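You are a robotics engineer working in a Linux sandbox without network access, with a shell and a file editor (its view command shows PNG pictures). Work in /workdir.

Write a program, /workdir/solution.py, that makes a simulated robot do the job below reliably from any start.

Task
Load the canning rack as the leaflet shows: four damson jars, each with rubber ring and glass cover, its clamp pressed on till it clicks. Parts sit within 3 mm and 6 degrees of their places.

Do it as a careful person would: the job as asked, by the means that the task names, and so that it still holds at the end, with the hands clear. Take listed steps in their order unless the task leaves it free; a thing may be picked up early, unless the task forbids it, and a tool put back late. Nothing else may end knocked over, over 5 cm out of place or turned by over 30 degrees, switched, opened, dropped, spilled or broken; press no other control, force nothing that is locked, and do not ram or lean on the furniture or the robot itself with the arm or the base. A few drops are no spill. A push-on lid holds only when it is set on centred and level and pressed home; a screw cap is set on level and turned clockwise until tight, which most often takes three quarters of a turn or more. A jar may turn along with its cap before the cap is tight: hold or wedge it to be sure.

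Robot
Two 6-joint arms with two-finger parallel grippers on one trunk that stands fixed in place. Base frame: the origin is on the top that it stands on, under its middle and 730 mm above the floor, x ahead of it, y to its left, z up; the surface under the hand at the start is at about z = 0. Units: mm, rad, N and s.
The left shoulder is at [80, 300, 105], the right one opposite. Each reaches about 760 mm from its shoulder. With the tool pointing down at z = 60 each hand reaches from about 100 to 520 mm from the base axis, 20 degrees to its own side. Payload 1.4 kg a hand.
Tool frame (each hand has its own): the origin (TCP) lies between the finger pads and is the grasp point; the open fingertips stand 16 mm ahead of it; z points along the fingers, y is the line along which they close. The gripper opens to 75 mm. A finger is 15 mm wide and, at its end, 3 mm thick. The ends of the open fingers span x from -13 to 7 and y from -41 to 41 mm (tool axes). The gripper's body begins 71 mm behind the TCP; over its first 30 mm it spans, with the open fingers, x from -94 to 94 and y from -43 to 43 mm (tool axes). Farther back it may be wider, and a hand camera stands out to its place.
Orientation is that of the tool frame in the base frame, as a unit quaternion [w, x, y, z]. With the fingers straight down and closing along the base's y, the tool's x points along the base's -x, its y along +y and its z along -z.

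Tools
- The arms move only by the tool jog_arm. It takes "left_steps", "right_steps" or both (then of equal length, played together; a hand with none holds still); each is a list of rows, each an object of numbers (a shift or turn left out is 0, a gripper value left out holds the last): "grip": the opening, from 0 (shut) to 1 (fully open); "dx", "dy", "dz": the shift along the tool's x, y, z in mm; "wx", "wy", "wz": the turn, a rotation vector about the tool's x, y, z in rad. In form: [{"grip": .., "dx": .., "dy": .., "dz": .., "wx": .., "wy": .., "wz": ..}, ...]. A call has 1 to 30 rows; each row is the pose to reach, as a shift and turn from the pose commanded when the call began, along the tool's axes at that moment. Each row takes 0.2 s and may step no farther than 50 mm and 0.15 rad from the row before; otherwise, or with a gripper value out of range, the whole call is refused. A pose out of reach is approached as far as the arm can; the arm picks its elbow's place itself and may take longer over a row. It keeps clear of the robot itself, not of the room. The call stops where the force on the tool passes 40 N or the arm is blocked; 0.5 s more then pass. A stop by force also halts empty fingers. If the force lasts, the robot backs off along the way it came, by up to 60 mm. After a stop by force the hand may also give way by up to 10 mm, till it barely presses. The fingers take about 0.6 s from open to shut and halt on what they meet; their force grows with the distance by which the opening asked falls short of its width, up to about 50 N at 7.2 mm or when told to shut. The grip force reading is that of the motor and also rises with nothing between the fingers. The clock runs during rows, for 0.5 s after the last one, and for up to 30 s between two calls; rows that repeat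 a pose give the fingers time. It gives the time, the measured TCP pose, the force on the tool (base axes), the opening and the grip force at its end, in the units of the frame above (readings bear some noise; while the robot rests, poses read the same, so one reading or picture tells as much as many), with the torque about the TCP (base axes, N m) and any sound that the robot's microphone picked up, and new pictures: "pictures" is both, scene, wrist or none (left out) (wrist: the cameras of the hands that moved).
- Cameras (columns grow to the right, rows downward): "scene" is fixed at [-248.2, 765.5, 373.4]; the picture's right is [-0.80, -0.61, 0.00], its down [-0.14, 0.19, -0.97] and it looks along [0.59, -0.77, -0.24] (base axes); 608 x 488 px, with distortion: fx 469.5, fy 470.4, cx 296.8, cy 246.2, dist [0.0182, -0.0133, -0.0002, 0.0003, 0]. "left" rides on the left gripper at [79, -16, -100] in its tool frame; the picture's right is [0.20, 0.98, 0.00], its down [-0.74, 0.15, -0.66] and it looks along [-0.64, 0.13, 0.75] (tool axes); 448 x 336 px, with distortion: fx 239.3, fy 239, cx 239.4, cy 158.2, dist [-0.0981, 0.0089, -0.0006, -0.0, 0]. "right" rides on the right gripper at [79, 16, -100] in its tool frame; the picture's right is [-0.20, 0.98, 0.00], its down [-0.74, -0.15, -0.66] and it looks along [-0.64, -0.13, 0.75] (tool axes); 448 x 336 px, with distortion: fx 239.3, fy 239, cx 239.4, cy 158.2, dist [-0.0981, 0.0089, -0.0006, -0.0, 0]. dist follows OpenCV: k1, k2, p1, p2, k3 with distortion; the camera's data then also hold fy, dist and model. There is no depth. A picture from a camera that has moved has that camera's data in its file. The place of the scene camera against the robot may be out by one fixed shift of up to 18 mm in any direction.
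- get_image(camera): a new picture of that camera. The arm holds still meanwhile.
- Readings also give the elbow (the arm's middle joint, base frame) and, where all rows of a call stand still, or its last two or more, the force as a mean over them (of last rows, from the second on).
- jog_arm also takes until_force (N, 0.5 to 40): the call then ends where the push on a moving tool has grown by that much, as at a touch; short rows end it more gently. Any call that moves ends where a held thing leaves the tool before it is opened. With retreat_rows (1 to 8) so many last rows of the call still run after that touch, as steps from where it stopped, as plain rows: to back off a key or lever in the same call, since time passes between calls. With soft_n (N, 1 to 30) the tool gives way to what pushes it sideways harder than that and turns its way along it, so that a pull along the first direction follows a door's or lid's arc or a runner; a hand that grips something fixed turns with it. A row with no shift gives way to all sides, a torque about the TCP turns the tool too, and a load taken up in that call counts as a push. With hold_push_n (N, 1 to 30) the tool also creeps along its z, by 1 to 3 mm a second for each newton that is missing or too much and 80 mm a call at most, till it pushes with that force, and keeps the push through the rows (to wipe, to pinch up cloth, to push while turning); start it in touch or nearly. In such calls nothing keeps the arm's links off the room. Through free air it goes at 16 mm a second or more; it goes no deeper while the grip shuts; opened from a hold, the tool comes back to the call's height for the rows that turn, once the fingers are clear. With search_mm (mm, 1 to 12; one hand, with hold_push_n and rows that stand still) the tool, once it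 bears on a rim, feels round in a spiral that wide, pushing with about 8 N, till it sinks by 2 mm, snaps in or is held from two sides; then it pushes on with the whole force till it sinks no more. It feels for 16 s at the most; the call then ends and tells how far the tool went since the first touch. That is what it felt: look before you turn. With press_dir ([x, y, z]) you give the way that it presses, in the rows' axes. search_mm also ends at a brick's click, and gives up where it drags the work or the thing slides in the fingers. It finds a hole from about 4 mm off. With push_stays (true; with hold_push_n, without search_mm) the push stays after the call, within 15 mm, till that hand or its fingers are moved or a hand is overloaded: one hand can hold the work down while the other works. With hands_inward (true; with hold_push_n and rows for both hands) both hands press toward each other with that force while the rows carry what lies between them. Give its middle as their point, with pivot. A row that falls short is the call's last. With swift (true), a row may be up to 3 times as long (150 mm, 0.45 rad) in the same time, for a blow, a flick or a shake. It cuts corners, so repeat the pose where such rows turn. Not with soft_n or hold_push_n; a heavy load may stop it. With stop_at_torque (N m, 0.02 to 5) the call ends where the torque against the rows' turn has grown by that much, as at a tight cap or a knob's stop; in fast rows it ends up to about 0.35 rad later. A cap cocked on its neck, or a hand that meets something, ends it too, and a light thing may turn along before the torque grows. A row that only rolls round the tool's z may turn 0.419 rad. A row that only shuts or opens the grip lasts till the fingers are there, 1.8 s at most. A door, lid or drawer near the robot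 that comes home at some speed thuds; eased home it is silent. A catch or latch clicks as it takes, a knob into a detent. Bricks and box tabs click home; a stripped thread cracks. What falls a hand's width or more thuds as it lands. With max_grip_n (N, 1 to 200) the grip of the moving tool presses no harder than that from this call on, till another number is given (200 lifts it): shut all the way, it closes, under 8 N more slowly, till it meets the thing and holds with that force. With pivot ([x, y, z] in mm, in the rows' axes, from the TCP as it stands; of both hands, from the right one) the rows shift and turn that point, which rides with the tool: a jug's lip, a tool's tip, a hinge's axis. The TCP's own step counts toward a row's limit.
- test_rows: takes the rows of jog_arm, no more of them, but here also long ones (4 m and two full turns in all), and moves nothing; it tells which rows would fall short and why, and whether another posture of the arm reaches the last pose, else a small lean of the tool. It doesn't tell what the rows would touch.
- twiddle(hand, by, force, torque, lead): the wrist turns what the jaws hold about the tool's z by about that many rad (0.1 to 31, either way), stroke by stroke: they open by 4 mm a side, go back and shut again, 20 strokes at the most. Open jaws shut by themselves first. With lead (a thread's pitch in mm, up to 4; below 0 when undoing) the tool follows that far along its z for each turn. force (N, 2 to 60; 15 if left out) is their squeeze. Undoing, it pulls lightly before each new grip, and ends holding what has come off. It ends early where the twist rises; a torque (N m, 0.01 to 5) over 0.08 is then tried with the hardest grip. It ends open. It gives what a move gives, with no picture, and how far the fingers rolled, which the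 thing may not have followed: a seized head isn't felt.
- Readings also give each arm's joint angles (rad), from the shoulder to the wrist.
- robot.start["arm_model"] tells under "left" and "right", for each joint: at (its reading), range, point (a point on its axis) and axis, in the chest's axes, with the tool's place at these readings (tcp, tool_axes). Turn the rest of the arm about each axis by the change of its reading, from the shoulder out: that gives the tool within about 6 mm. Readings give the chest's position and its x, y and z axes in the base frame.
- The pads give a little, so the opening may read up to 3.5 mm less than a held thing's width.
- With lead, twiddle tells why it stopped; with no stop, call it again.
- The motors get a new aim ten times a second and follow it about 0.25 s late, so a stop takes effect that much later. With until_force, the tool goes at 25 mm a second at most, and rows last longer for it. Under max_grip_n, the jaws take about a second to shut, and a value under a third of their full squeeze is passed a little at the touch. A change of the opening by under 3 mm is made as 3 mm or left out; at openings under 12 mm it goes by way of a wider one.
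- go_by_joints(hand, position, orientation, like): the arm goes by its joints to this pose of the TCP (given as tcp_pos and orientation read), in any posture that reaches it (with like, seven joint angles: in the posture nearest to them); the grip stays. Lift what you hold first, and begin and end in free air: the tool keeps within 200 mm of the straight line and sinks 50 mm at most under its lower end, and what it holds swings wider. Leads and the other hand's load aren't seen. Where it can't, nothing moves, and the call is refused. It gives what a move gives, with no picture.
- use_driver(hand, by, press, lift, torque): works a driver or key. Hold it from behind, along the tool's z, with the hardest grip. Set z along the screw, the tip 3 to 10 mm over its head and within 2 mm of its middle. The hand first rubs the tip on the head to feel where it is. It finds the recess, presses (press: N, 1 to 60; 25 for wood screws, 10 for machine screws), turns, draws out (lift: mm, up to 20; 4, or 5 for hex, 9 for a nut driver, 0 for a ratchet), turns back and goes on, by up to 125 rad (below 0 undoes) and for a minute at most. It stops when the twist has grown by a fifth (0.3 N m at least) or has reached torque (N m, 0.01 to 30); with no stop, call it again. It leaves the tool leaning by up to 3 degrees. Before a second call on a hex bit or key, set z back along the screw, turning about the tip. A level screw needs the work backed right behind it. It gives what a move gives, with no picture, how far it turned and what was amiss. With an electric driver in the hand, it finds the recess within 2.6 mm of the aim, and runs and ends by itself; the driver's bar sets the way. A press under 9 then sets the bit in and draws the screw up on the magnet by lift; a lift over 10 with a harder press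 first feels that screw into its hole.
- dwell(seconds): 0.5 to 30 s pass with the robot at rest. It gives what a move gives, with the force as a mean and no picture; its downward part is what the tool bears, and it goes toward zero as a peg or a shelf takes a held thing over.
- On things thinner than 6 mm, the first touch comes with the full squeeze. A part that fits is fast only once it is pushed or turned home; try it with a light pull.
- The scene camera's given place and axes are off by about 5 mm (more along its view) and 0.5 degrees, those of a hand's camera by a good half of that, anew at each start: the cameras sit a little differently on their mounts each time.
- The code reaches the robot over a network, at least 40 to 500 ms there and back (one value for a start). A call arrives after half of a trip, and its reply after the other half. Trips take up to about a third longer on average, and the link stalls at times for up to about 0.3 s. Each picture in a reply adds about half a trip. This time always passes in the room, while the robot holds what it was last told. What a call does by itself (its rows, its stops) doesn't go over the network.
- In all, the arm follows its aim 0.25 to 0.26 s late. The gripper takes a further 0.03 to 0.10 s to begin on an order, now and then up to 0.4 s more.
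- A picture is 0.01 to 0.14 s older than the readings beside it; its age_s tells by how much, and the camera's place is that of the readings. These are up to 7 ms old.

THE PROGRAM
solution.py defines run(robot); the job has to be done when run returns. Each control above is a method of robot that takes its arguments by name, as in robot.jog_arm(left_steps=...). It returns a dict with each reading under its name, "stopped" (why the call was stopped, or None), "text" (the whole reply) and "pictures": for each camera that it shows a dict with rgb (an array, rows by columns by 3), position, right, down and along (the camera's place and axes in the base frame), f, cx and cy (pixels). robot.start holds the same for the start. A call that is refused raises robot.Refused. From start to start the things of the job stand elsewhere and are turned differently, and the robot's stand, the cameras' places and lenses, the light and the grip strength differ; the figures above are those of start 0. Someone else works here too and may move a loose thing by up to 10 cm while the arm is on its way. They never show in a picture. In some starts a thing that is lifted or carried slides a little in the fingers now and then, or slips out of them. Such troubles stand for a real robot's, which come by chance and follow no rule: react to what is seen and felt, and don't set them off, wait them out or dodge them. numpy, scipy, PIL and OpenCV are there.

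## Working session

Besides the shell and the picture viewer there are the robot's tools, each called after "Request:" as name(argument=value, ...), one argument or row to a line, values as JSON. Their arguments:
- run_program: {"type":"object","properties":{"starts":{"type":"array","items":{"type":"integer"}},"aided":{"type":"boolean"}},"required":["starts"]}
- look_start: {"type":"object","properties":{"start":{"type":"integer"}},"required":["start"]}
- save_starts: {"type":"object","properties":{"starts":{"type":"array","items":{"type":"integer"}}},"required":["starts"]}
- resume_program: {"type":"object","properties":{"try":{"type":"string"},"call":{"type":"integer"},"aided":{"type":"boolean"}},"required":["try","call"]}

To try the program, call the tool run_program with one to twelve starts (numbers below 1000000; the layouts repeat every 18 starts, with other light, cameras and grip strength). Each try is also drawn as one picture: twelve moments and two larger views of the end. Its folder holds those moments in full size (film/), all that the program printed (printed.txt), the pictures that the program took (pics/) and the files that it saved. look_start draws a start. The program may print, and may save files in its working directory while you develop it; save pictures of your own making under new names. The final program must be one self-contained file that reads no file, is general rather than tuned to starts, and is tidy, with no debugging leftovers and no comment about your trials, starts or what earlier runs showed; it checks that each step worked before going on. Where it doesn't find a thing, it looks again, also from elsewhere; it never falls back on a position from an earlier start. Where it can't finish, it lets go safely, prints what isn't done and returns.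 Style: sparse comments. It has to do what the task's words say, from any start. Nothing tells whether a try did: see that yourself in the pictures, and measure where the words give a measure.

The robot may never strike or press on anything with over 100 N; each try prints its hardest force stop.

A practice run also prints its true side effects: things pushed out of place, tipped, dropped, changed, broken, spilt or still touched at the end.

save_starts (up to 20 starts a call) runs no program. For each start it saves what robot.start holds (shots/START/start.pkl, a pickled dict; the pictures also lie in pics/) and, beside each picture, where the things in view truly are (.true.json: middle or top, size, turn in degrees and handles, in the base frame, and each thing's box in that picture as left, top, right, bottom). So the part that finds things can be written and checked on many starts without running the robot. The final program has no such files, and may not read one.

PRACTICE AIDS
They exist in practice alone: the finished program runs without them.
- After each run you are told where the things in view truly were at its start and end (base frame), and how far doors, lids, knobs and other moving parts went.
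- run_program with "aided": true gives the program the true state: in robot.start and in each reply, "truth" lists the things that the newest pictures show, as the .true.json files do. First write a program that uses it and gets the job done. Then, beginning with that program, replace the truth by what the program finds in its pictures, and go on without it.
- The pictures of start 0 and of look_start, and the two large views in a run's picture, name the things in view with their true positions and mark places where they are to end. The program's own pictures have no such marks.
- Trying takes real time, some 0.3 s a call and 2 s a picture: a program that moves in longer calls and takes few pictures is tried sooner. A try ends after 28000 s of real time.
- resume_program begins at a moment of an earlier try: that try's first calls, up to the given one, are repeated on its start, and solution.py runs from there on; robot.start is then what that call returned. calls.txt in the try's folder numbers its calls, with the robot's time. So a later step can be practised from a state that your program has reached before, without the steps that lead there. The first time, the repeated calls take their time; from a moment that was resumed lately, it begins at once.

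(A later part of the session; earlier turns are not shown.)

View /workdir/v/a.png

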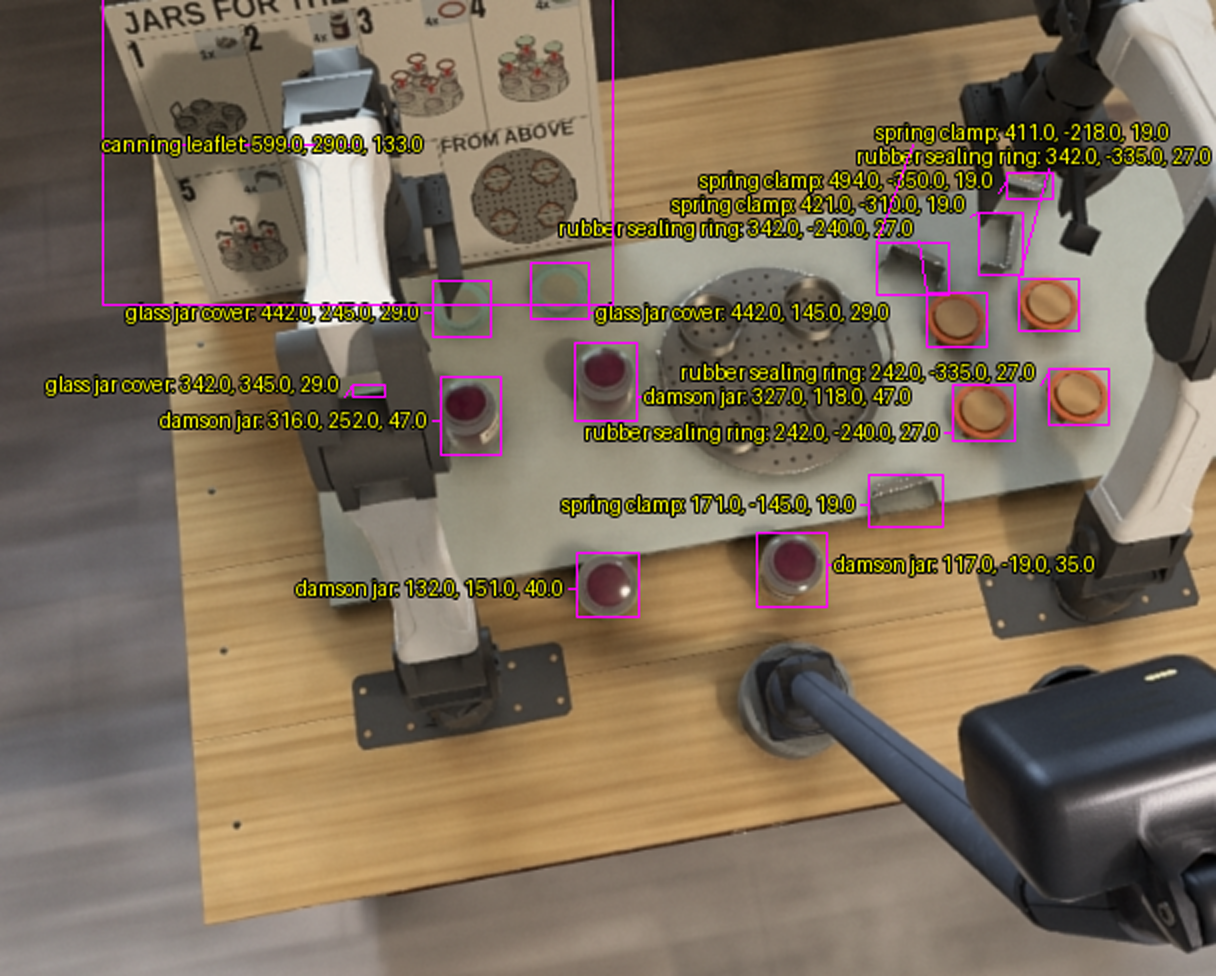

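```bash
cd /workdir; python3 -c "
import pickle,numpy as np
np.set_printoptions(precision=3,suppress=True,linewidth=200)
for s in range(18):
    d=pickle.load(open(f'shots/{s}/start.pkl','rb'))
    p=d['pictures']
    print(s,d['left_tcp_pos'],d['right_tcp_pos'],d['chest position'],'| scene',p['scene']['position'],p['scene']['f'],p['scene']['rgb'].shape,'| L',p['left']['f'],p['left']['cx'],p['left']['cy'],p['left']['dist'][:2],p['left']['rgb'].shape,'R',p['right']['f'],p['right']['rgb'].shape)
from scipy.spatial.transform import Rotation as Ro
for s in range(18):
    d=pickle.load(open(f'shots/{s}/start.pkl','rb'))
    o=[]
    for h in ('left','right'):
        q=d[h+'_orientation'];R=Ro.from_quat(q[1:]+q[:1]).as_matrix();p=d['pictures'][h]
        o+=[R.T@(p['position']-d[h+'_tcp_pos']),R.T@p['along']]
    print(s,*o, d['arm_model']['left']['point'][0],d['arm_model']['right']['point'][0])
"
```

```text
0 [396.4, 294.0, 117.5] [397.7, -294.5, 124.9] [-0.1, 0.0, 105.0] | scene [-248.2  765.5  373.4] 469.5 (488, 608, 3) | L 239.3 239.4 158.2 [-0.098  0.009] (336, 448, 3) R 239.3 (336, 448, 3)
1 [397.4, 293.7, 117.6] [398.3, -294.5, 125.7] [0.0, -0.1, 105.0] | scene [-114.5  187.1 1112. ] 592.9 (488, 608, 3) | L 239.3 239.4 158.2 [-0.098  0.009] (336, 448, 3) R 239.3 (336, 448, 3)
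2 [397.1, 293.7, 117.4] [397.6, -294.9, 125.1] [0.1, -0.1, 104.9] | scene [-643.5  975.8  644.2] 650.8 (488, 608, 3) | L 239.3 239.4 158.2 [-0.098  0.009] (336, 448, 3) R 239.3 (336, 448, 3)
3 [183.2, 528.9, 120.1] [397.9, -294.2, 127.6] [0.0, -0.0, 105.1] | scene [  68.2  207.  1178.7] 415.2 (488, 608, 3) | L 239.3 239.4 158.2 [-0.098  0.009] (336, 448, 3) R 239.3 (336, 448, 3)
4 [398.1, 293.9, 123.8] [399.0, -293.5, 126.5] [-0.2, -0.1, 105.1] | scene [-438.8  771.9  346. ] 483.1 (488, 608, 3) | L 239.3 239.4 158.2 [-0.098  0.009] (336, 448, 3) R 239.3 (336, 448, 3)
5 [396.7, 294.8, 114.1] [398.4, -294.3, 125.0] [-0.1, -0.2, 105.2] | scene [  99.4  297.5 1121.7] 440.6 (488, 608, 3) | L 239.3 239.4 158.2 [-0.098  0.009] (336, 448, 3) R 239.3 (336, 448, 3)
6 [397.4, 295.0, 120.9] [396.8, -294.1, 125.9] [0.1, 0.2, 105.1] | scene [ -359.1 -1652.    546.1] 656.4 (488, 608, 3) | L 239.3 239.4 158.2 [-0.098  0.009] (336, 448, 3) R 239.3 (336, 448, 3)
7 [397.2, 293.6, 117.5] [398.0, -294.9, 125.2] [-0.1, 0.0, 104.9] | scene [ -73.6  112.5 1126.1] 578.7 (488, 608, 3) | L 239.3 239.4 158.2 [-0.098  0.009] (336, 448, 3) R 239.3 (336, 448, 3)
8 [397.7, 294.1, 117.6] [398.4, -293.9, 124.9] [0.0, -0.2, 105.1] | scene [-183.2  145.4 1508.4] 585.9 (488, 608, 3) | L 239.3 239.4 158.2 [-0.098  0.009] (336, 448, 3) R 239.3 (336, 448, 3)
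9 [397.1, 294.0, 117.3] [398.6, -294.5, 125.1] [-0.1, 0.1, 105.0] | scene [  11.7 -313.2 1141.3] 358.6 (488, 608, 3) | L 239.3 239.4 158.2 [-0.098  0.009] (336, 448, 3) R 239.3 (336, 448, 3)
10 [397.4, 293.9, 117.8] [219.7, -508.6, 124.9] [0.2, -0.1, 105.1] | scene [ -41.1 -106.  1209.4] 533.8 (488, 608, 3) | L 239.3 239.4 158.2 [-0.098  0.009] (336, 448, 3) R 239.3 (336, 448, 3)
11 [397.6, 294.0, 116.7] [397.9, -294.1, 124.5] [0.0, 0.0, 104.9] | scene [  35.8 -276.6 1193.7] 498.1 (488, 608, 3) | L 239.3 239.4 158.2 [-0.098  0.009] (336, 448, 3) R 239.3 (336, 448, 3)
12 [397.6, 293.7, 119.5] [397.9, -294.1, 125.2] [-0.1, -0.1, 105.0] | scene [  17.   215.6 1168.9] 493.8 (488, 608, 3) | L 239.3 239.4 158.2 [-0.098  0.009] (336, 448, 3) R 239.3 (336, 448, 3)
13 [397.7, 293.9, 117.6] [397.9, -294.1, 124.7] [0.1, -0.1, 105.1] | scene [-103.4  -86.6 1159.5] 593.8 (488, 608, 3) | L 239.3 239.4 158.2 [-0.098  0.009] (336, 448, 3) R 239.3 (336, 448, 3)
14 [397.9, 293.8, 106.6] [397.5, -294.0, 127.0] [-0.1, 0.0, 105.0] | scene [  27.3  172.8 1179.7] 513.0 (488, 608, 3) | L 239.3 239.4 158.2 [-0.098  0.009] (336, 448, 3) R 239.3 (336, 448, 3)
15 [397.3, 294.0, 117.3] [398.1, -294.1, 125.1] [0.1, 0.0, 105.1] | scene [  27.3  277.6 1130.1] 534.5 (488, 608, 3) | L 239.3 239.4 158.2 [-0.098  0.009] (336, 448, 3) R 239.3 (336, 448, 3)
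16 [397.6, 295.1, 116.8] [208.4, -515.5, 124.6] [-0.1, 0.1, 105.0] | scene [  10.4   14.4 1144.9] 529.2 (488, 608, 3) | L 239.3 239.4 158.2 [-0.098  0.009] (336, 448, 3) R 239.3 (336, 448, 3)
17 [397.2, 294.4, 118.9] [397.4, -294.8, 125.2] [0.2, 0.1, 105.0] | scene [ -57.9  182.3 1492.8] 656.4 (488, 608, 3) | L 239.3 239.4 158.2 [-0.098  0.009] (336, 448, 3) R 239.3 (336, 448, 3)
0 [  78.791  -14.937 -100.355] [-0.642  0.133  0.755] [  78.538   16.651 -100.126] [-0.643 -0.132  0.755] [60.0, 300.0, -40.9] [60.0, -300.0, -40.9]
1 [  79.266  -15.596 -100.645] [-0.642  0.132  0.755] [ 78.7    16.733 -99.934] [-0.643 -0.134  0.754] [60.0, 300.0, -40.9] [60.0, -300.0, -40.9]
2 [  79.77   -16.691 -100.428] [-0.643  0.134  0.754] [  78.859   16.663 -100.13 ] [-0.642 -0.133  0.755] [60.0, 300.0, -40.9] [60.0, -300.0, -40.9]
3 [  79.35   -16.975 -100.332] [-0.642  0.133  0.755] [ 79.563  16.281 -99.751] [-0.643 -0.134  0.754] [60.0, 300.0, -40.9] [60.0, -300.0, -40.9]
4 [  79.234  -17.455 -100.864] [-0.643  0.133  0.754] [  79.387   16.203 -100.16 ] [-0.643 -0.134  0.754] [60.0, 300.0, -40.9] [60.0, -300.0, -40.9]
5 [  78.067  -16.884 -100.246] [-0.644  0.135  0.753] [  78.798   15.737 -100.319] [-0.643 -0.132  0.754] [60.0, 300.0, -40.9] [60.0, -300.0, -40.9]
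6 [  78.671  -17.192 -100.262] [-0.644  0.133  0.754] [  79.339   15.851 -100.358] [-0.642 -0.132  0.755] [60.0, 300.0, -40.9] [60.0, -300.0, -40.9]
7 [  79.535  -15.851 -100.441] [-0.644  0.133  0.753] [  78.57    16.992 -100.008] [-0.643 -0.134  0.754] [60.0, 300.0, -40.9] [60.0, -300.0, -40.9]
8 [  77.923  -15.583 -100.261] [-0.644  0.131  0.754] [ 78.297  16.039 -99.905] [-0.644 -0.134  0.754] [60.0, 300.0, -40.9] [60.0, -300.0, -40.9]
9 [  79.437  -16.751 -100.431] [-0.643  0.135  0.754] [ 79.564  16.484 -99.644] [-0.644 -0.132  0.754] [60.0, 300.0, -40.9] [60.0, -300.0, -40.9]
10 [  79.566  -16.093 -100.595] [-0.645  0.131  0.753] [ 78.776  16.922 -99.619] [-0.644 -0.135  0.753] [60.0, 300.0, -40.9] [60.0, -300.0, -40.9]
11 [  77.537  -16.353 -100.477] [-0.643  0.134  0.754] [  78.065   15.496 -100.044] [-0.643 -0.13   0.755] [60.0, 300.0, -40.9] [60.0, -300.0, -40.9]
12 [  78.901  -16.835 -100.288] [-0.644  0.132  0.754] [  78.965   15.592 -100.09 ] [-0.642 -0.134  0.755] [60.0, 300.0, -40.9] [60.0, -300.0, -40.9]
13 [  78.535  -17.15  -100.287] [-0.643  0.134  0.754] [  78.967   15.692 -100.062] [-0.643 -0.131  0.755] [60.0, 300.0, -40.9] [60.0, -300.0, -40.9]
14 [  78.405  -17.44  -100.483] [-0.643  0.134  0.754] [ 79.095  15.929 -99.928] [-0.643 -0.131  0.754] [60.0, 300.0, -40.9] [60.0, -300.0, -40.9]
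15 [  78.534  -14.852 -100.586] [-0.644  0.133  0.754] [  77.869   16.696 -100.086] [-0.643 -0.133  0.755] [60.0, 300.0, -40.9] [60.0, -300.0, -40.9]
16 [  78.992  -15.232 -100.235] [-0.645  0.132  0.753] [ 77.522  16.484 -98.707] [-0.644 -0.134  0.753] [60.0, 300.0, -40.9] [60.0, -300.0, -40.9]
17 [  77.704  -16.844 -100.47 ] [-0.644  0.131  0.754] [  78.336   15.95  -100.067] [-0.643 -0.134  0.754] [60.0, 300.0, -40.9] [60.0, -300.0, -40.9]
```

```bash
mkdir -p /workdir/dev; cd /workdir; cat > dev/base0.py <<'EOF'
import numpy as np, cv2, pickle, time
from scipy.spatial.transform import Rotation as Rot
np.set_printoptions(precision=3, suppress=True, linewidth=200)
def rv(v): return Rot.from_rotvec(np.asarray(v,float)).as_matrix()
def logr(R): return Rot.from_matrix(R).as_rotvec()
def qmat(q): return Rot.from_quat([q[1],q[2],q[3],q[0]]).as_matrix()
DOWN=np.diag([-1.,1,-1])
def ori(yaw=0,pitch=0,roll=0):
    # yaw about base z; pitch>0 leans the fingers outward; roll about tool z
    return rv([0,0,np.radians(yaw)])@rv([0,-np.radians(pitch),0])@DOWN@rv([0,0,np.radians(roll)])
LOG=[]
class Arm:
    def __init__(s,robot,h):
        s.r=robot;s.h=h;s.take(robot.start);s.cp=s.p.copy();s.cR=s.R.copy()
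    def take(s,d):
        s.d=d;s.p=np.array(d[s.h+'_tcp_pos'],float);s.R=qmat(d[s.h+'_orientation']);s.q=np.array(d[s.h+'_joint angles'])
        s.F=np.array(d[s.h+'_force']);s.gap=d[s.h+'_finger_gap']
    def rows(s,p,R,step=30,ang=0.12,grip=None,hold=0):
        dp=s.cR.T@(np.asarray(p,float)-s.cp);w=logr(s.cR.T@R)
        n=max(1,int(np.ceil(max(np.linalg.norm(dp)/step,np.linalg.norm(w)/ang))))
        rows=[dict(zip(('dx','dy','dz','wx','wy','wz'),map(float,np.r_[dp,w]*(i+1)/n))) for i in range(n)]
        rows+= [dict(rows[-1]) for _ in range(hold)]
        if grip is not None: rows[0]['grip']=grip
        return rows
    def go(s,p,R=None,step=30,ang=.12,grip=None,hold=0,say=True,**kw):
        R=s.cR if R is None else R
        rows=s.rows(p,R,step,ang,grip,hold)
        if len(rows)>30:
            s.go((s.cp+p)/2,s.cR@rv(logr(s.cR.T@R)/2),step,ang,grip,say=False);return s.go(p,R,step,ang,grip,hold,say,**kw)
        d=s.r.jog_arm(**{s.h+'_steps':rows},**kw);s.take(d);s.cp=np.array(p,float);s.cR=R
        LOG.append(dict(h=s.h,cp=s.cp,cR=s.cR,d=d))
        if say or d['stopped']: print(s.h,'t',d['time_s'],'cmd',s.cp,'err',s.p-s.cp,np.degrees(logr(s.R@s.cR.T)),'F',s.F,'gap',s.gap,'q',s.q,d['stopped'])
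        return d
    def look(s,p,R,**kw): return s.go(p,R,hold=2,pictures='wrist',**kw)
def dump(n='log.pkl'): pickle.dump(LOG,open(n,'wb'))
EOF
cat > dev/e1.py <<'EOF'
def run(robot):
    L=Arm(robot,'left');R=Arm(robot,'right')
    L.go([380,294,200],ori(0,25))
    d=L.look([400,290,260],ori(0,50));print(d['text'])
    L.look([440,200,230],ori(0,50))
    L.look([440,380,230],ori(0,50))
    L.look([480,170,150],ori(0,45))
    L.look([480,300,150],ori(0,45))
    L.look([480,420,160],ori(0,45))
    L.go([400,290,200],ori(0,25))
    L.look([350,200,160],ori(-20,0))
    L.look([330,10,130],ori(-45,0))
    L.look([300,-30,100],ori(-45,0))
    L.go([330,200,160],ori(-20,0))
    R.look([390,-290,150],ori(0,0))
    R.look([350,-240,80],ori(0,0))
    R.look([420,-220,70],ori(10,0))
    R.look([440,-310,70],ori(0,0))
    R.look([330,-240,70],ori(0,30))
    dump()
EOF
cat dev/base0.py dev/e1.py > solution.py
```

```text
(no output)
```

Request:
run_program(
  starts=[1],
  aided=true,
)

```text
start 1: the program ran to its end; ended at 34 s after 17 calls; force stops 0; side effects: none; picture: runs/003_start1/film.png
truly, at the start (base frame, mm): damson jar middle [117.0, -19.0, 35.0], turned -143.0 degrees; rubber sealing ring middle [242.0, -240.0, 27.0], turned -90.0 degrees; damson jar middle [132.0, 151.0, 40.0], turned -158.0 degrees; rubber sealing ring middle [242.0, -335.0, 27.0], turned -90.0 degrees; glass jar cover middle [342.0, 345.0, 29.0], turned -90.0 degrees; damson jar middle [327.0, 118.0, 47.0], turned 1.0 degrees; rubber sealing ring middle [342.0, -240.0, 27.0], turned -90.0 degrees; glass jar cover middle [442.0, 245.0, 29.0], turned -90.0 degrees; damson jar middle [316.0, 252.0, 47.0], turned -25.0 degrees; rubber sealing ring middle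 [342.0, -335.0, 27.0], turned -90.0 degrees; glass jar cover middle [442.0, 145.0, 29.0], turned -90.0 degrees; spring clamp middle [171.0, -145.0, 19.0], turned 96.0 degrees; spring clamp middle [494.0, -350.0, 19.0], turned -119.0 degrees; spring clamp middle [421.0, -310.0, 19.0], turned -23.0 degrees; spring clamp middle [411.0, -218.0, 19.0], turned 53.0 degrees; canning leaflet middle [599.0, 290.0, 133.0], turned -90.0 degrees
truly, at the end (base frame, mm): damson jar middle [117.0, -19.0, 35.0], turned -143.0 degrees; rubber sealing ring middle [242.0, -240.0, 27.0], turned -90.0 degrees; damson jar middle [132.0, 151.0, 40.0], turned -158.0 degrees; rubber sealing ring middle [242.0, -335.0, 27.0], turned -90.0 degrees; damson jar middle [298.0, 159.0, 47.0], turned 14.0 degrees; rubber sealing ring middle [342.0, -240.0, 27.0], turned -90.0 degrees; damson jar middle [316.0, 252.0, 47.0], turned -25.0 degrees; rubber sealing ring middle [342.0, -335.0, 27.0], turned -90.0 degrees; glass jar cover middle [442.0, 145.0, 29.0], turned -90.0 degrees; spring clamp middle [171.0, -145.0, 19.0], turned 96.0 degrees; spring clamp middle [494.0, -350.0, 19.0], turned -119.0 degrees; spring clamp middle [421.0, -310.0, 19.0], turned -23.0 degrees; spring clamp middle [411.0, -218.0, 19.0], turned 53.0 degrees; canning rack middle [327.0, -50.0, 34.0], turned -90.0 degrees; jar board middle [327.0, -50.0, 16.0], turned -90.0 degrees; canning leaflet middle [599.0, 290.0, 133.0], turned -90.0 degrees
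.094]
chest position: [0.0, -0.1, 105.0]
chest axes: [[1.0, 0.0, 0.0], [0.0, 1.0, 0.0], [0.0, 0.0, 1.0]]
left t 5.2 cmd [440. 200. 230.] err [-6.8  2.4 -5.5] [ 0.547  1.586 -0.63 ] F [-1.7  1.2 -2. ] gap 74.9 q [ 0.339 -0.099  0.     1.709  0.717  1.819  0.215] None
left t 7.5 cmd [440. 380. 230.] err [-5.5 -1.  -4.1] [-0.284  0.714  0.879] F [-2.7 -2.3 -2.2] gap 74.9 q [-0.276 -0.131  0.     1.742  0.688  1.372 -0.168] None
left t 10.2 cmd [480. 170. 150.] err [-8.3  3.7 -3.3] [ 0.245  1.567 -0.891] F [-1.6  1.4 -1.7] gap 74.9 q [0.365 0.12  0.    1.747 0.548 1.812 0.257] None
left t 12.4 cmd [480. 300. 150.] err [ 1.7  1.8 -2.2] [0.054 1.099 0.766] F [ 3.1 -0.4  1.3] gap 74.9 q [-0.003  0.058  0.     1.82   0.497  1.578  0.007] None
left t 14.5 cmd [480. 420. 160.] err [-3.1 -1.   1.7] [ 0.204 -0.434  0.705] F [-2.8 -2.8 -2.2] gap 74.9 q [-0.342  0.099  0.     1.73   0.548  1.34  -0.237] None
left t 16.4 cmd [400. 290. 200.] err [ 7.4 -0.8 -2.6] [-0.573 -1.376 -1.654] F [-1.1  0.2 -1.6] gap 74.9 q [0.026 0.061 0.    1.494 1.126 1.56  0.   ] None
left t 18.5 cmd [350. 200. 160.] err [-1.1  3.8 -0.9] [ 0.073 -0.246  1.   ] F [-3.2  1.3 -2.6] gap 74.9 q [ 0.325  0.304  0.     1.339  1.497  1.574 -0.007] None
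left t 20.6 cmd [330.  10. 130.] err [ 0.8 30.3  4.2] [-0.774 -0.672  3.164] F [-2.6  2.9 -1.9] gap 74.9 q [0.761 0.595 0.    1.011 1.517 1.569 0.03 ] None
left t 22.1 cmd [300. -30. 100.] err [ 3.9 27.  12.6] [-1.18  -0.752  3.015] F [-1.  -0.5  1.6] gap 74.9 q [0.876 0.637 0.    1.03  1.45  1.569 0.143] None
left t 24.4 cmd [330. 200. 160.] err [-6.3 21.4 -2.1] [ 0.106 -0.717  4.372] F [2.4 0.6 0.6] gap 74.9 q [0.29  0.178 0.    1.499 1.456 1.576 0.017] None
right t 25.7 cmd [ 390. -290.  150.] err [ -1.1  -0.4 -11.5] [0.458 1.49  0.115] F [-0.2 -0.9 -1.4] gap 74.9 q [0.021 0.426 0.    1.258 1.484 1.56  0.019] None
right t 27.6 cmd [ 350. -240.   80.] err [-1.2 -0.4 -3.4] [0.229 1.375 0.229] F [ 2.8 -0.1  0. ] gap 74.9 q [0.173 0.288 0.    1.691 1.185 1.562 0.169] None
right t 29.4 cmd [ 420. -220.   70.] err [-1.8 -0.3  0.4] [ 0.536 -0.873 -0.939] F [-4.  -1.1 -0.1] gap 74.9 q [0.209 0.539 0.    1.351 1.236 1.564 0.051] None
right t 31.3 cmd [ 440. -310.   70.] err [-0.6  2.1  2.6] [ 0.344 -1.031 -0.344] F [-3.8  0.7 -1.1] gap 74.9 q [-0.021  0.59   0.     1.262  1.271  1.566 -0.014] None
right t 33.4 cmd [ 330. -240.   70.] err [-1.8 -0.4  0.3] [0.184 1.149 0.643] F [ 2.1 -0.4  0.7] gap 74.9 q [ 0.253 -0.255  0.     2.299  0.606  1.684  0.215] None
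```

```bash
cd /workdir; ls runs/003_start1 runs/003_start1/pics | head -70; head -40 runs/003_start1/printed.txt; cat runs/003_start1/calls.txt | cut -c1-200 | head -5
cat > dev/mont.py <<'EOF'
import sys,cv2,numpy as np
# usage: mont.py out cols scale rot files...
out,cols,sc,rot=sys.argv[1],int(sys.argv[2]),float(sys.argv[3]),int(sys.argv[4])
ims=[]
for f in sys.argv[5:]:
    i=cv2.imread(f)
    if rot: i=i[::-1,::-1].copy()
    i=cv2.resize(i,None,fx=sc,fy=sc,interpolation=cv2.INTER_CUBIC if sc>=1 else cv2.INTER_AREA)
    cv2.putText(i,f.split('/')[-1][:-4],(3,14),0,0.5,(0,255,255),1)
    ims.append(i)
h=max(i.shape[0] for i in ims);w=max(i.shape[1] for i in ims)
ims=[cv2.copyMakeBorder(i,0,h-i.shape[0],0,w-i.shape[1],0) for i in ims]
while len(ims)%cols: ims.append(np.zeros_like(ims[0]))
cv2.imwrite(out,np.vstack([np.hstack(ims[k:k+cols]) for k in range(0,len(ims),cols)]))
EOF
python3 dev/mont.py v/a.png 2 2 1 $(ls runs/003_start1/pics/*left.png | sed -n '2p;5,7p')
```

```text
runs/003_start1:
calls.txt
film
film.png
log.pkl
pics
printed.txt
solution.py

runs/003_start1/pics:
000_left.json
000_left.png
000_right.json
000_right.png
000_scene.json
000_scene.png
002_left.json
002_left.png
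003_left.json
003_left.png
005_left.json
005_left.png
006_left.json
006_left.png
008_left.json
008_left.png
009_left.json
009_left.png
012_left.json
012_left.png
013_left.json
013_left.png
014_left.json
014_left.png
017_right.json
017_right.png
018_right.json
018_right.png
020_right.json
020_right.png
021_right.json
021_right.png
022_right.json
022_right.png
left t 1.4 cmd [380. 294. 200.] err [-3.6 -0.6  0. ] [-0.672  1.683 -0.149] F [1.4 0.3 3.3] gap 74.9 q [ 0.016 -0.003  0.     1.538  1.201  1.564  0.016] None
left t 3.3 cmd [400. 290. 260.] err [-0.6  1.1 -0.7] [ 0.097  0.97  -0.208] F [1.1 0.7 1.3] gap 74.9 q [ 0.037 -0.264  0.     1.709  0.84   1.597  0.019] None
time_s: 3.3
left_tcp_pos: [399.4, 291.1, 259.3]
left_orientation: [0.415, 0.002, 0.91, 0.0]
left_force: [1.1, 0.7, 1.3]
left_mean force: [1.44, 1.01, 2.13]
left_wrist_torque: [-0.03, 0.09, -0.06]
left_finger_gap: 74.9
left_finger_force: 0.1
left_joint angles: [0.037, -0.264, 0.0, 1.709, 0.84, 1.597, 0.019]
left_elbow: [10.9, 302.0, 359.9]
right_tcp_pos: [398.3, -294.3, 125.7]
right_orientation: [-0.003, 0.002, 1.0, 0.006]
right_force: [-0.1, 0.4, 0.6]
right_mean force: [-0.32, 0.24, -0.21]
right_wrist_torque: [0.03, -0.04, 0.0]
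right_finger_gap: 74.9
right_finger_force: 0.0
right_joint angles: [0.01, 0.44, 0.0, 1.286, 1.421, 1.559, 0.014]
right_elbow: [192.0, -299.2, 343.9]
left joints allow a turn about the tool's z of: [2.094, -2.094]
chest position: [0.0, -0.1, 105.0]
chest axes: [[1.0, 0.0, 0.0], [0.0, 1.0, 0.0], [0.0, 0.0, 1.0]]
left t 5.2 cmd [440. 200. 230.] err [-6.8  2.4 -5.5] [ 0.547  1.586 -0.63 ] F [-1.7  1.2 -2. ] gap 74.9 q [ 0.339 -0.099  0.     1.709  0.717  1.819  0.215] None
left t 7.5 cmd [440. 380. 230.] err [-5.5 -1.  -4.1] [-0.284  0.714  0.879] F [-2.7 -2.3 -2.2] gap 74.9 q [-0.276 -0.131  0.     1.742  0.688  1.372 -0.168] None
left t 10.2 cmd [480. 170. 150.] err [-8.3  3.7 -3.3] [ 0.245  1.567 -0.891] F [-1.6  1.4 -1.7] gap 74.9 q [0.365 0.12  0.    1.747 0.548 1.812 0.257] None
left t 12.4 cmd [480. 300. 150.] err [ 1.7  1.8 -2.2] [0.054 1.099 0.766] F [ 3.1 -0.4  1.3] gap 74.9 q [-0.003  0.058  0.     1.82   0.497  1.578  0.007] None
left t 14.5 cmd [480. 420. 160.] err [-3.1 -1.   1.7] [ 0.204 -0.434  0.705] F [-2.8 -2.8 -2.2] gap 74.9 q [-0.342  0.099  0.     1.73   0.548  1.34  -0.237] None
left t 16.4 cmd [400. 290. 200.] err [ 7.4 -0.8 -2.6] [-0.573 -1.376 -1.654] F [-1.1  0.2 -1.6] gap 74.9 q [0.026 0.061 0.    1.494 1.126 1.56  0.   ] None
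left t 18.5 cmd [350. 200. 160.] err [-1.1  3.8 -0.9] [ 0.073 -0.246  1.   ] F [-3.2  1.3 -2.6] gap 74.9 q [ 0.325  0.304  0.     1.339  1.497  1.574 -0.007] None
left t 20.6 cmd [330.  10. 130.] err [ 0.8 30.3  4.2] [-0.774 -0.672  3.164] F [-2.6  2.9 -1.9] gap 74.9 q [0.761 0.595 0.    1.011 1.517 1.569 0.03 ] None
left t 22.1 cmd [300. -30. 100.] err [ 3.9 27.  12.6] [-1.18  -0.752  3.015] F [-1.  -0.5  1.6] gap 74.9 q [0.876 0.637 0.    1.03  1.45  1.569 0.143] None
left t 24.4 cmd [330. 200. 160.] err [-6.3 21.4 -2.1] [ 0.106 -0.717  4.372] F [2.4 0.6 0.6] gap 74.9 q [0.29  0.178 0.    1.499 1.456 1.576 0.017] None
right t 25.7 cmd [ 390. -290.  150.] err [ -1.1  -0.4 -11.5] [0.458 1.49  0.115] F [-0.2 -0.9 -1.4] gap 74.9 q [0.021 0.426 0.    1.258 1.484 1.56  0.019] None
right t 27.6 cmd [ 350. -240.   80.] err [-1.2 -0.4 -3.4] [0.229 1.375 0.229] F [ 2.8 -0.1  0. ] gap 74.9 q [0.173 0.288 0.    1.691 1.185 1.562 0.169] None
right t 29.4 cmd [ 420. -220.   70.] err [-1.8 -0.3  0.4] [ 0.536 -0.873 -0.939] F [-4.  -1.1 -0.1] gap 74.9 q [0.209 0.539 0.    1.351 1.236 1.564 0.051] None
right t 31.3 cmd [ 440. -310.   70.] err [-0.6  2.1  2.6] [ 0.344 -1.031 -0.344] F [-3.8  0.7 -1.1] gap 74.9 q [-0.021  0.59   0.     1.262  1.271  1.566 -0.014] None
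right t 33.4 cmd [ 330. -240.   70.] err [-1.8 -0.4  0.3] [0.184 1.149 0.643] F [ 2.1 -0.4  0.7] gap 74.9 q [ 0.253 -0.255  0.     2.299  0.606  1.684  0.215] None
1 1.4 s jog_arm
2 3.3 s jog_arm
3 5.2 s jog_arm
4 7.5 s jog_arm
5 10.2 s jog_arm
```

View /workdir/v/a.png

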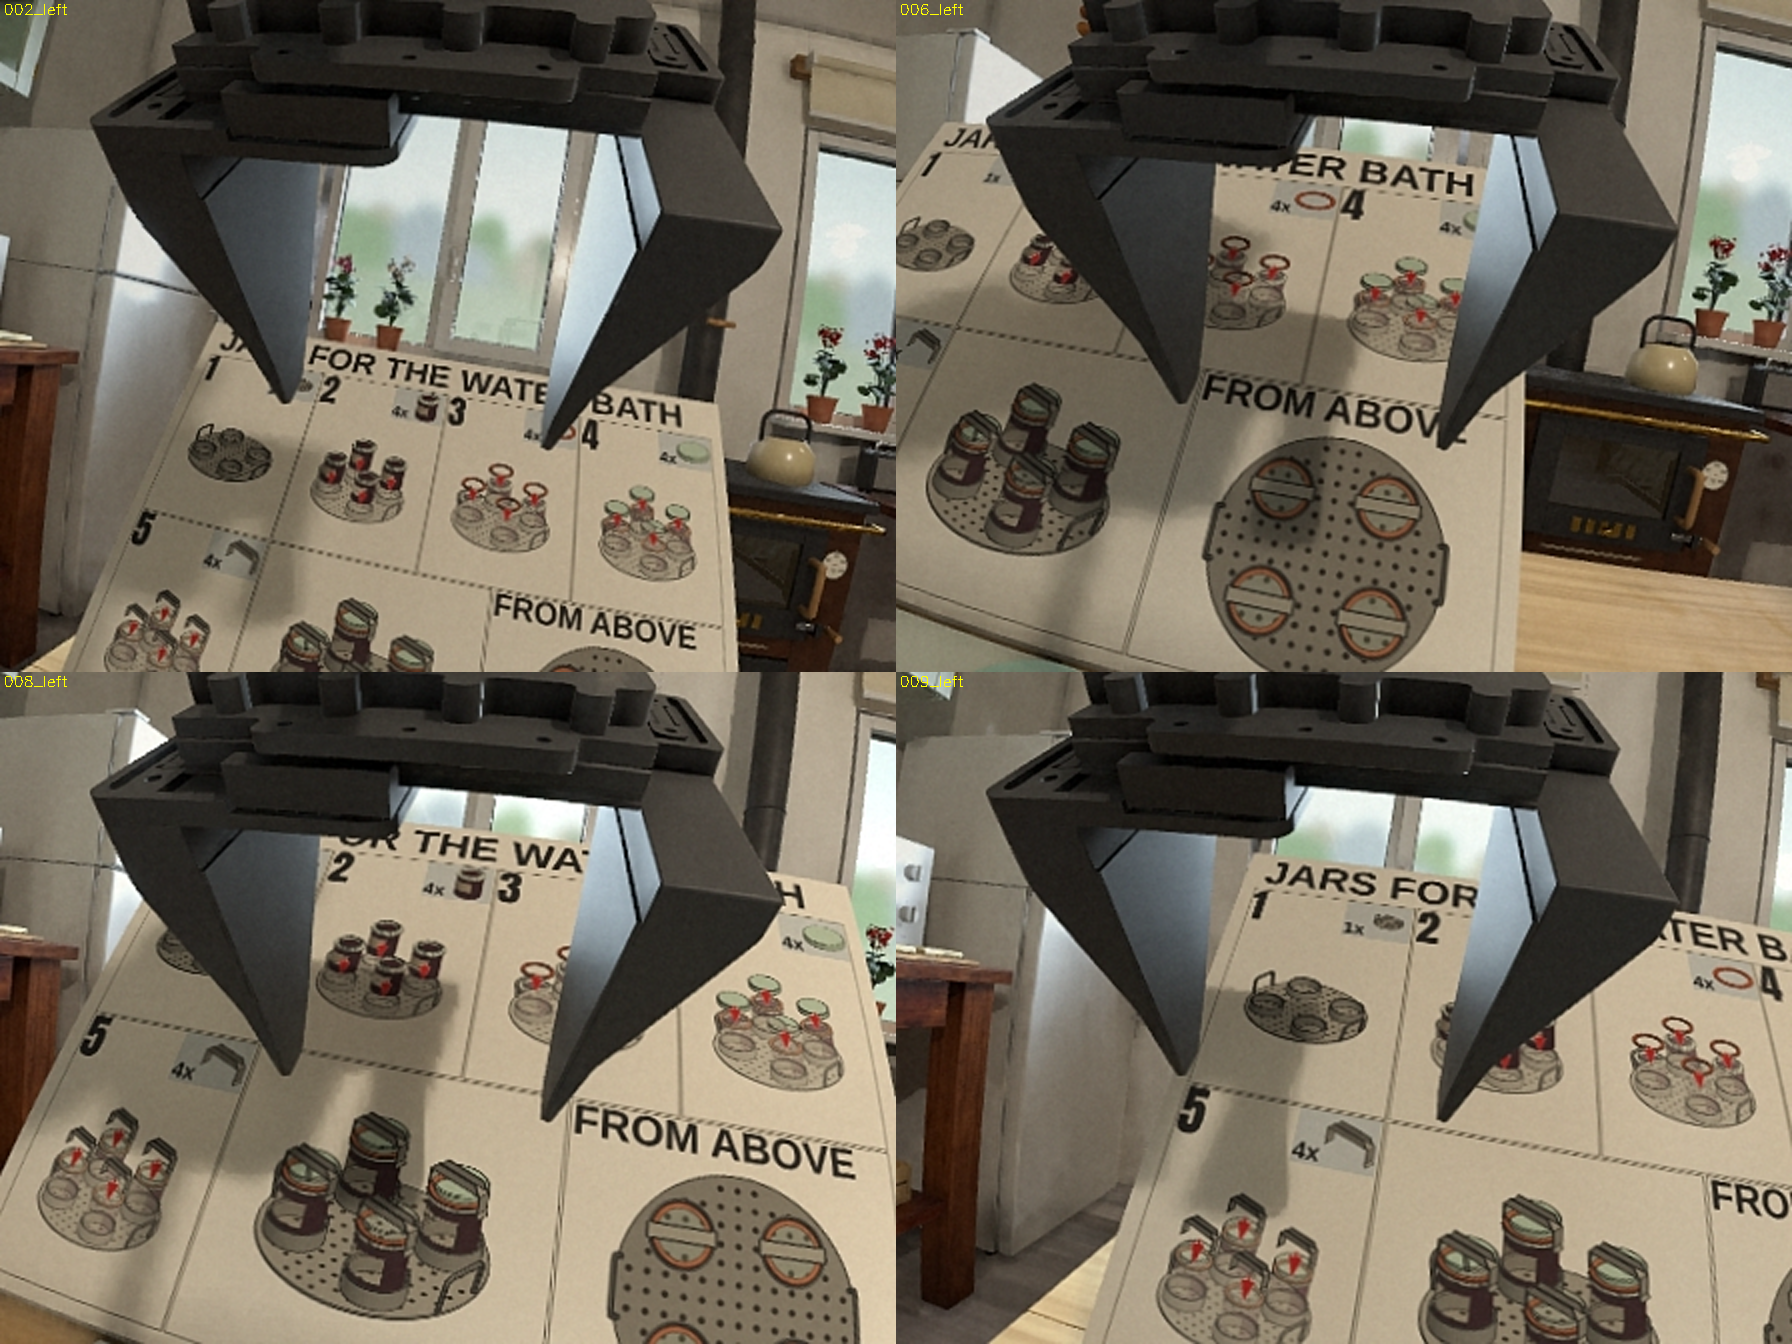

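```bash
cd /workdir; P=runs/003_start1/pics; python3 dev/mont.py v/a.png 2 2 1 $P/012_left.png $P/014_left.png $P/018_right.png $P/020_right.png $P/021_right.png $P/022_right.png; python3 -c "
import pickle
L=pickle.load(open('runs/003_start1/log.pkl','rb'))
for t in L[10]['d']['truth']: print(t)
"
```

```text
{'name': 'damson jar', 'centre': [117.0, -19.0, 35.0], 'size': [58.0, 58.0, 70.0], 'yaw': -143.0, 'tilt': 0, 'foot_top_z': [0.0, 70.0]}
{'name': 'rubber sealing ring', 'centre': [242.0, -240.0, 27.0], 'size': [57.0, 56.0, 2.0], 'yaw': -90.0, 'tilt': 0, 'foot_top_z': [26.0, 29.0]}
{'name': 'damson jar', 'centre': [132.0, 151.0, 40.0], 'size': [58.0, 58.0, 70.0], 'yaw': -158.0, 'tilt': 15, 'foot_top_z': [-3.0, 84.0]}
{'name': 'rubber sealing ring', 'centre': [242.0, -335.0, 27.0], 'size': [57.0, 56.0, 2.0], 'yaw': -90.0, 'tilt': 0, 'foot_top_z': [26.0, 29.0]}
{'name': 'glass jar cover', 'centre': [342.0, 345.0, 29.0], 'size': [58.0, 58.0, 11.0], 'yaw': -90.0, 'tilt': 0, 'foot_top_z': [23.0, 34.0]}
{'name': 'damson jar', 'centre': [327.0, 118.0, 47.0], 'size': [58.0, 58.0, 70.0], 'yaw': 1.0, 'tilt': 0, 'foot_top_z': [12.0, 82.0]}
{'name': 'rubber sealing ring', 'centre': [342.0, -240.0, 27.0], 'size': [57.0, 56.0, 2.0], 'yaw': -90.0, 'tilt': 0, 'foot_top_z': [26.0, 29.0]}
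{'name': 'glass jar cover', 'centre': [442.0, 245.0, 29.0], 'size': [58.0, 58.0, 11.0], 'yaw': -90.0, 'tilt': 0, 'foot_top_z': [23.0, 34.0]}
{'name': 'damson jar', 'centre': [316.0, 252.0, 47.0], 'size': [58.0, 58.0, 70.0], 'yaw': -25.0, 'tilt': 0, 'foot_top_z': [12.0, 82.0]}
{'name': 'rubber sealing ring', 'centre': [342.0, -335.0, 27.0], 'size': [57.0, 56.0, 2.0], 'yaw': -90.0, 'tilt': 0, 'foot_top_z': [26.0, 29.0]}
{'name': 'glass jar cover', 'centre': [442.0, 145.0, 29.0], 'size': [58.0, 58.0, 11.0], 'yaw': -90.0, 'tilt': 0, 'foot_top_z': [23.0, 34.0]}
{'name': 'spring clamp', 'centre': [171.0, -145.0, 19.0], 'size': [66.0, 14.0, 33.0], 'yaw': 96.0, 'tilt': 90, 'foot_top_z': [12.0, 26.0]}
{'name': 'spring clamp', 'centre': [494.0, -350.0, 19.0], 'size': [66.0, 14.0, 33.0], 'yaw': -119.0, 'tilt': 90, 'foot_top_z': [12.0, 26.0]}
{'name': 'spring clamp', 'centre': [421.0, -310.0, 19.0], 'size': [66.0, 14.0, 33.0], 'yaw': -23.0, 'tilt': 90, 'foot_top_z': [12.0, 26.0]}
{'name': 'spring clamp', 'centre': [411.0, -218.0, 19.0], 'size': [66.0, 14.0, 33.0], 'yaw': 53.0, 'tilt': 90, 'foot_top_z': [12.0, 26.0]}
{'name': 'canning rack', 'centre': [327.0, -50.0, 34.0], 'size': [231.0, 224.0, 44.0], 'yaw': -90.0, 'tilt': 0, 'foot_top_z': [12.0, 56.0]}
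```

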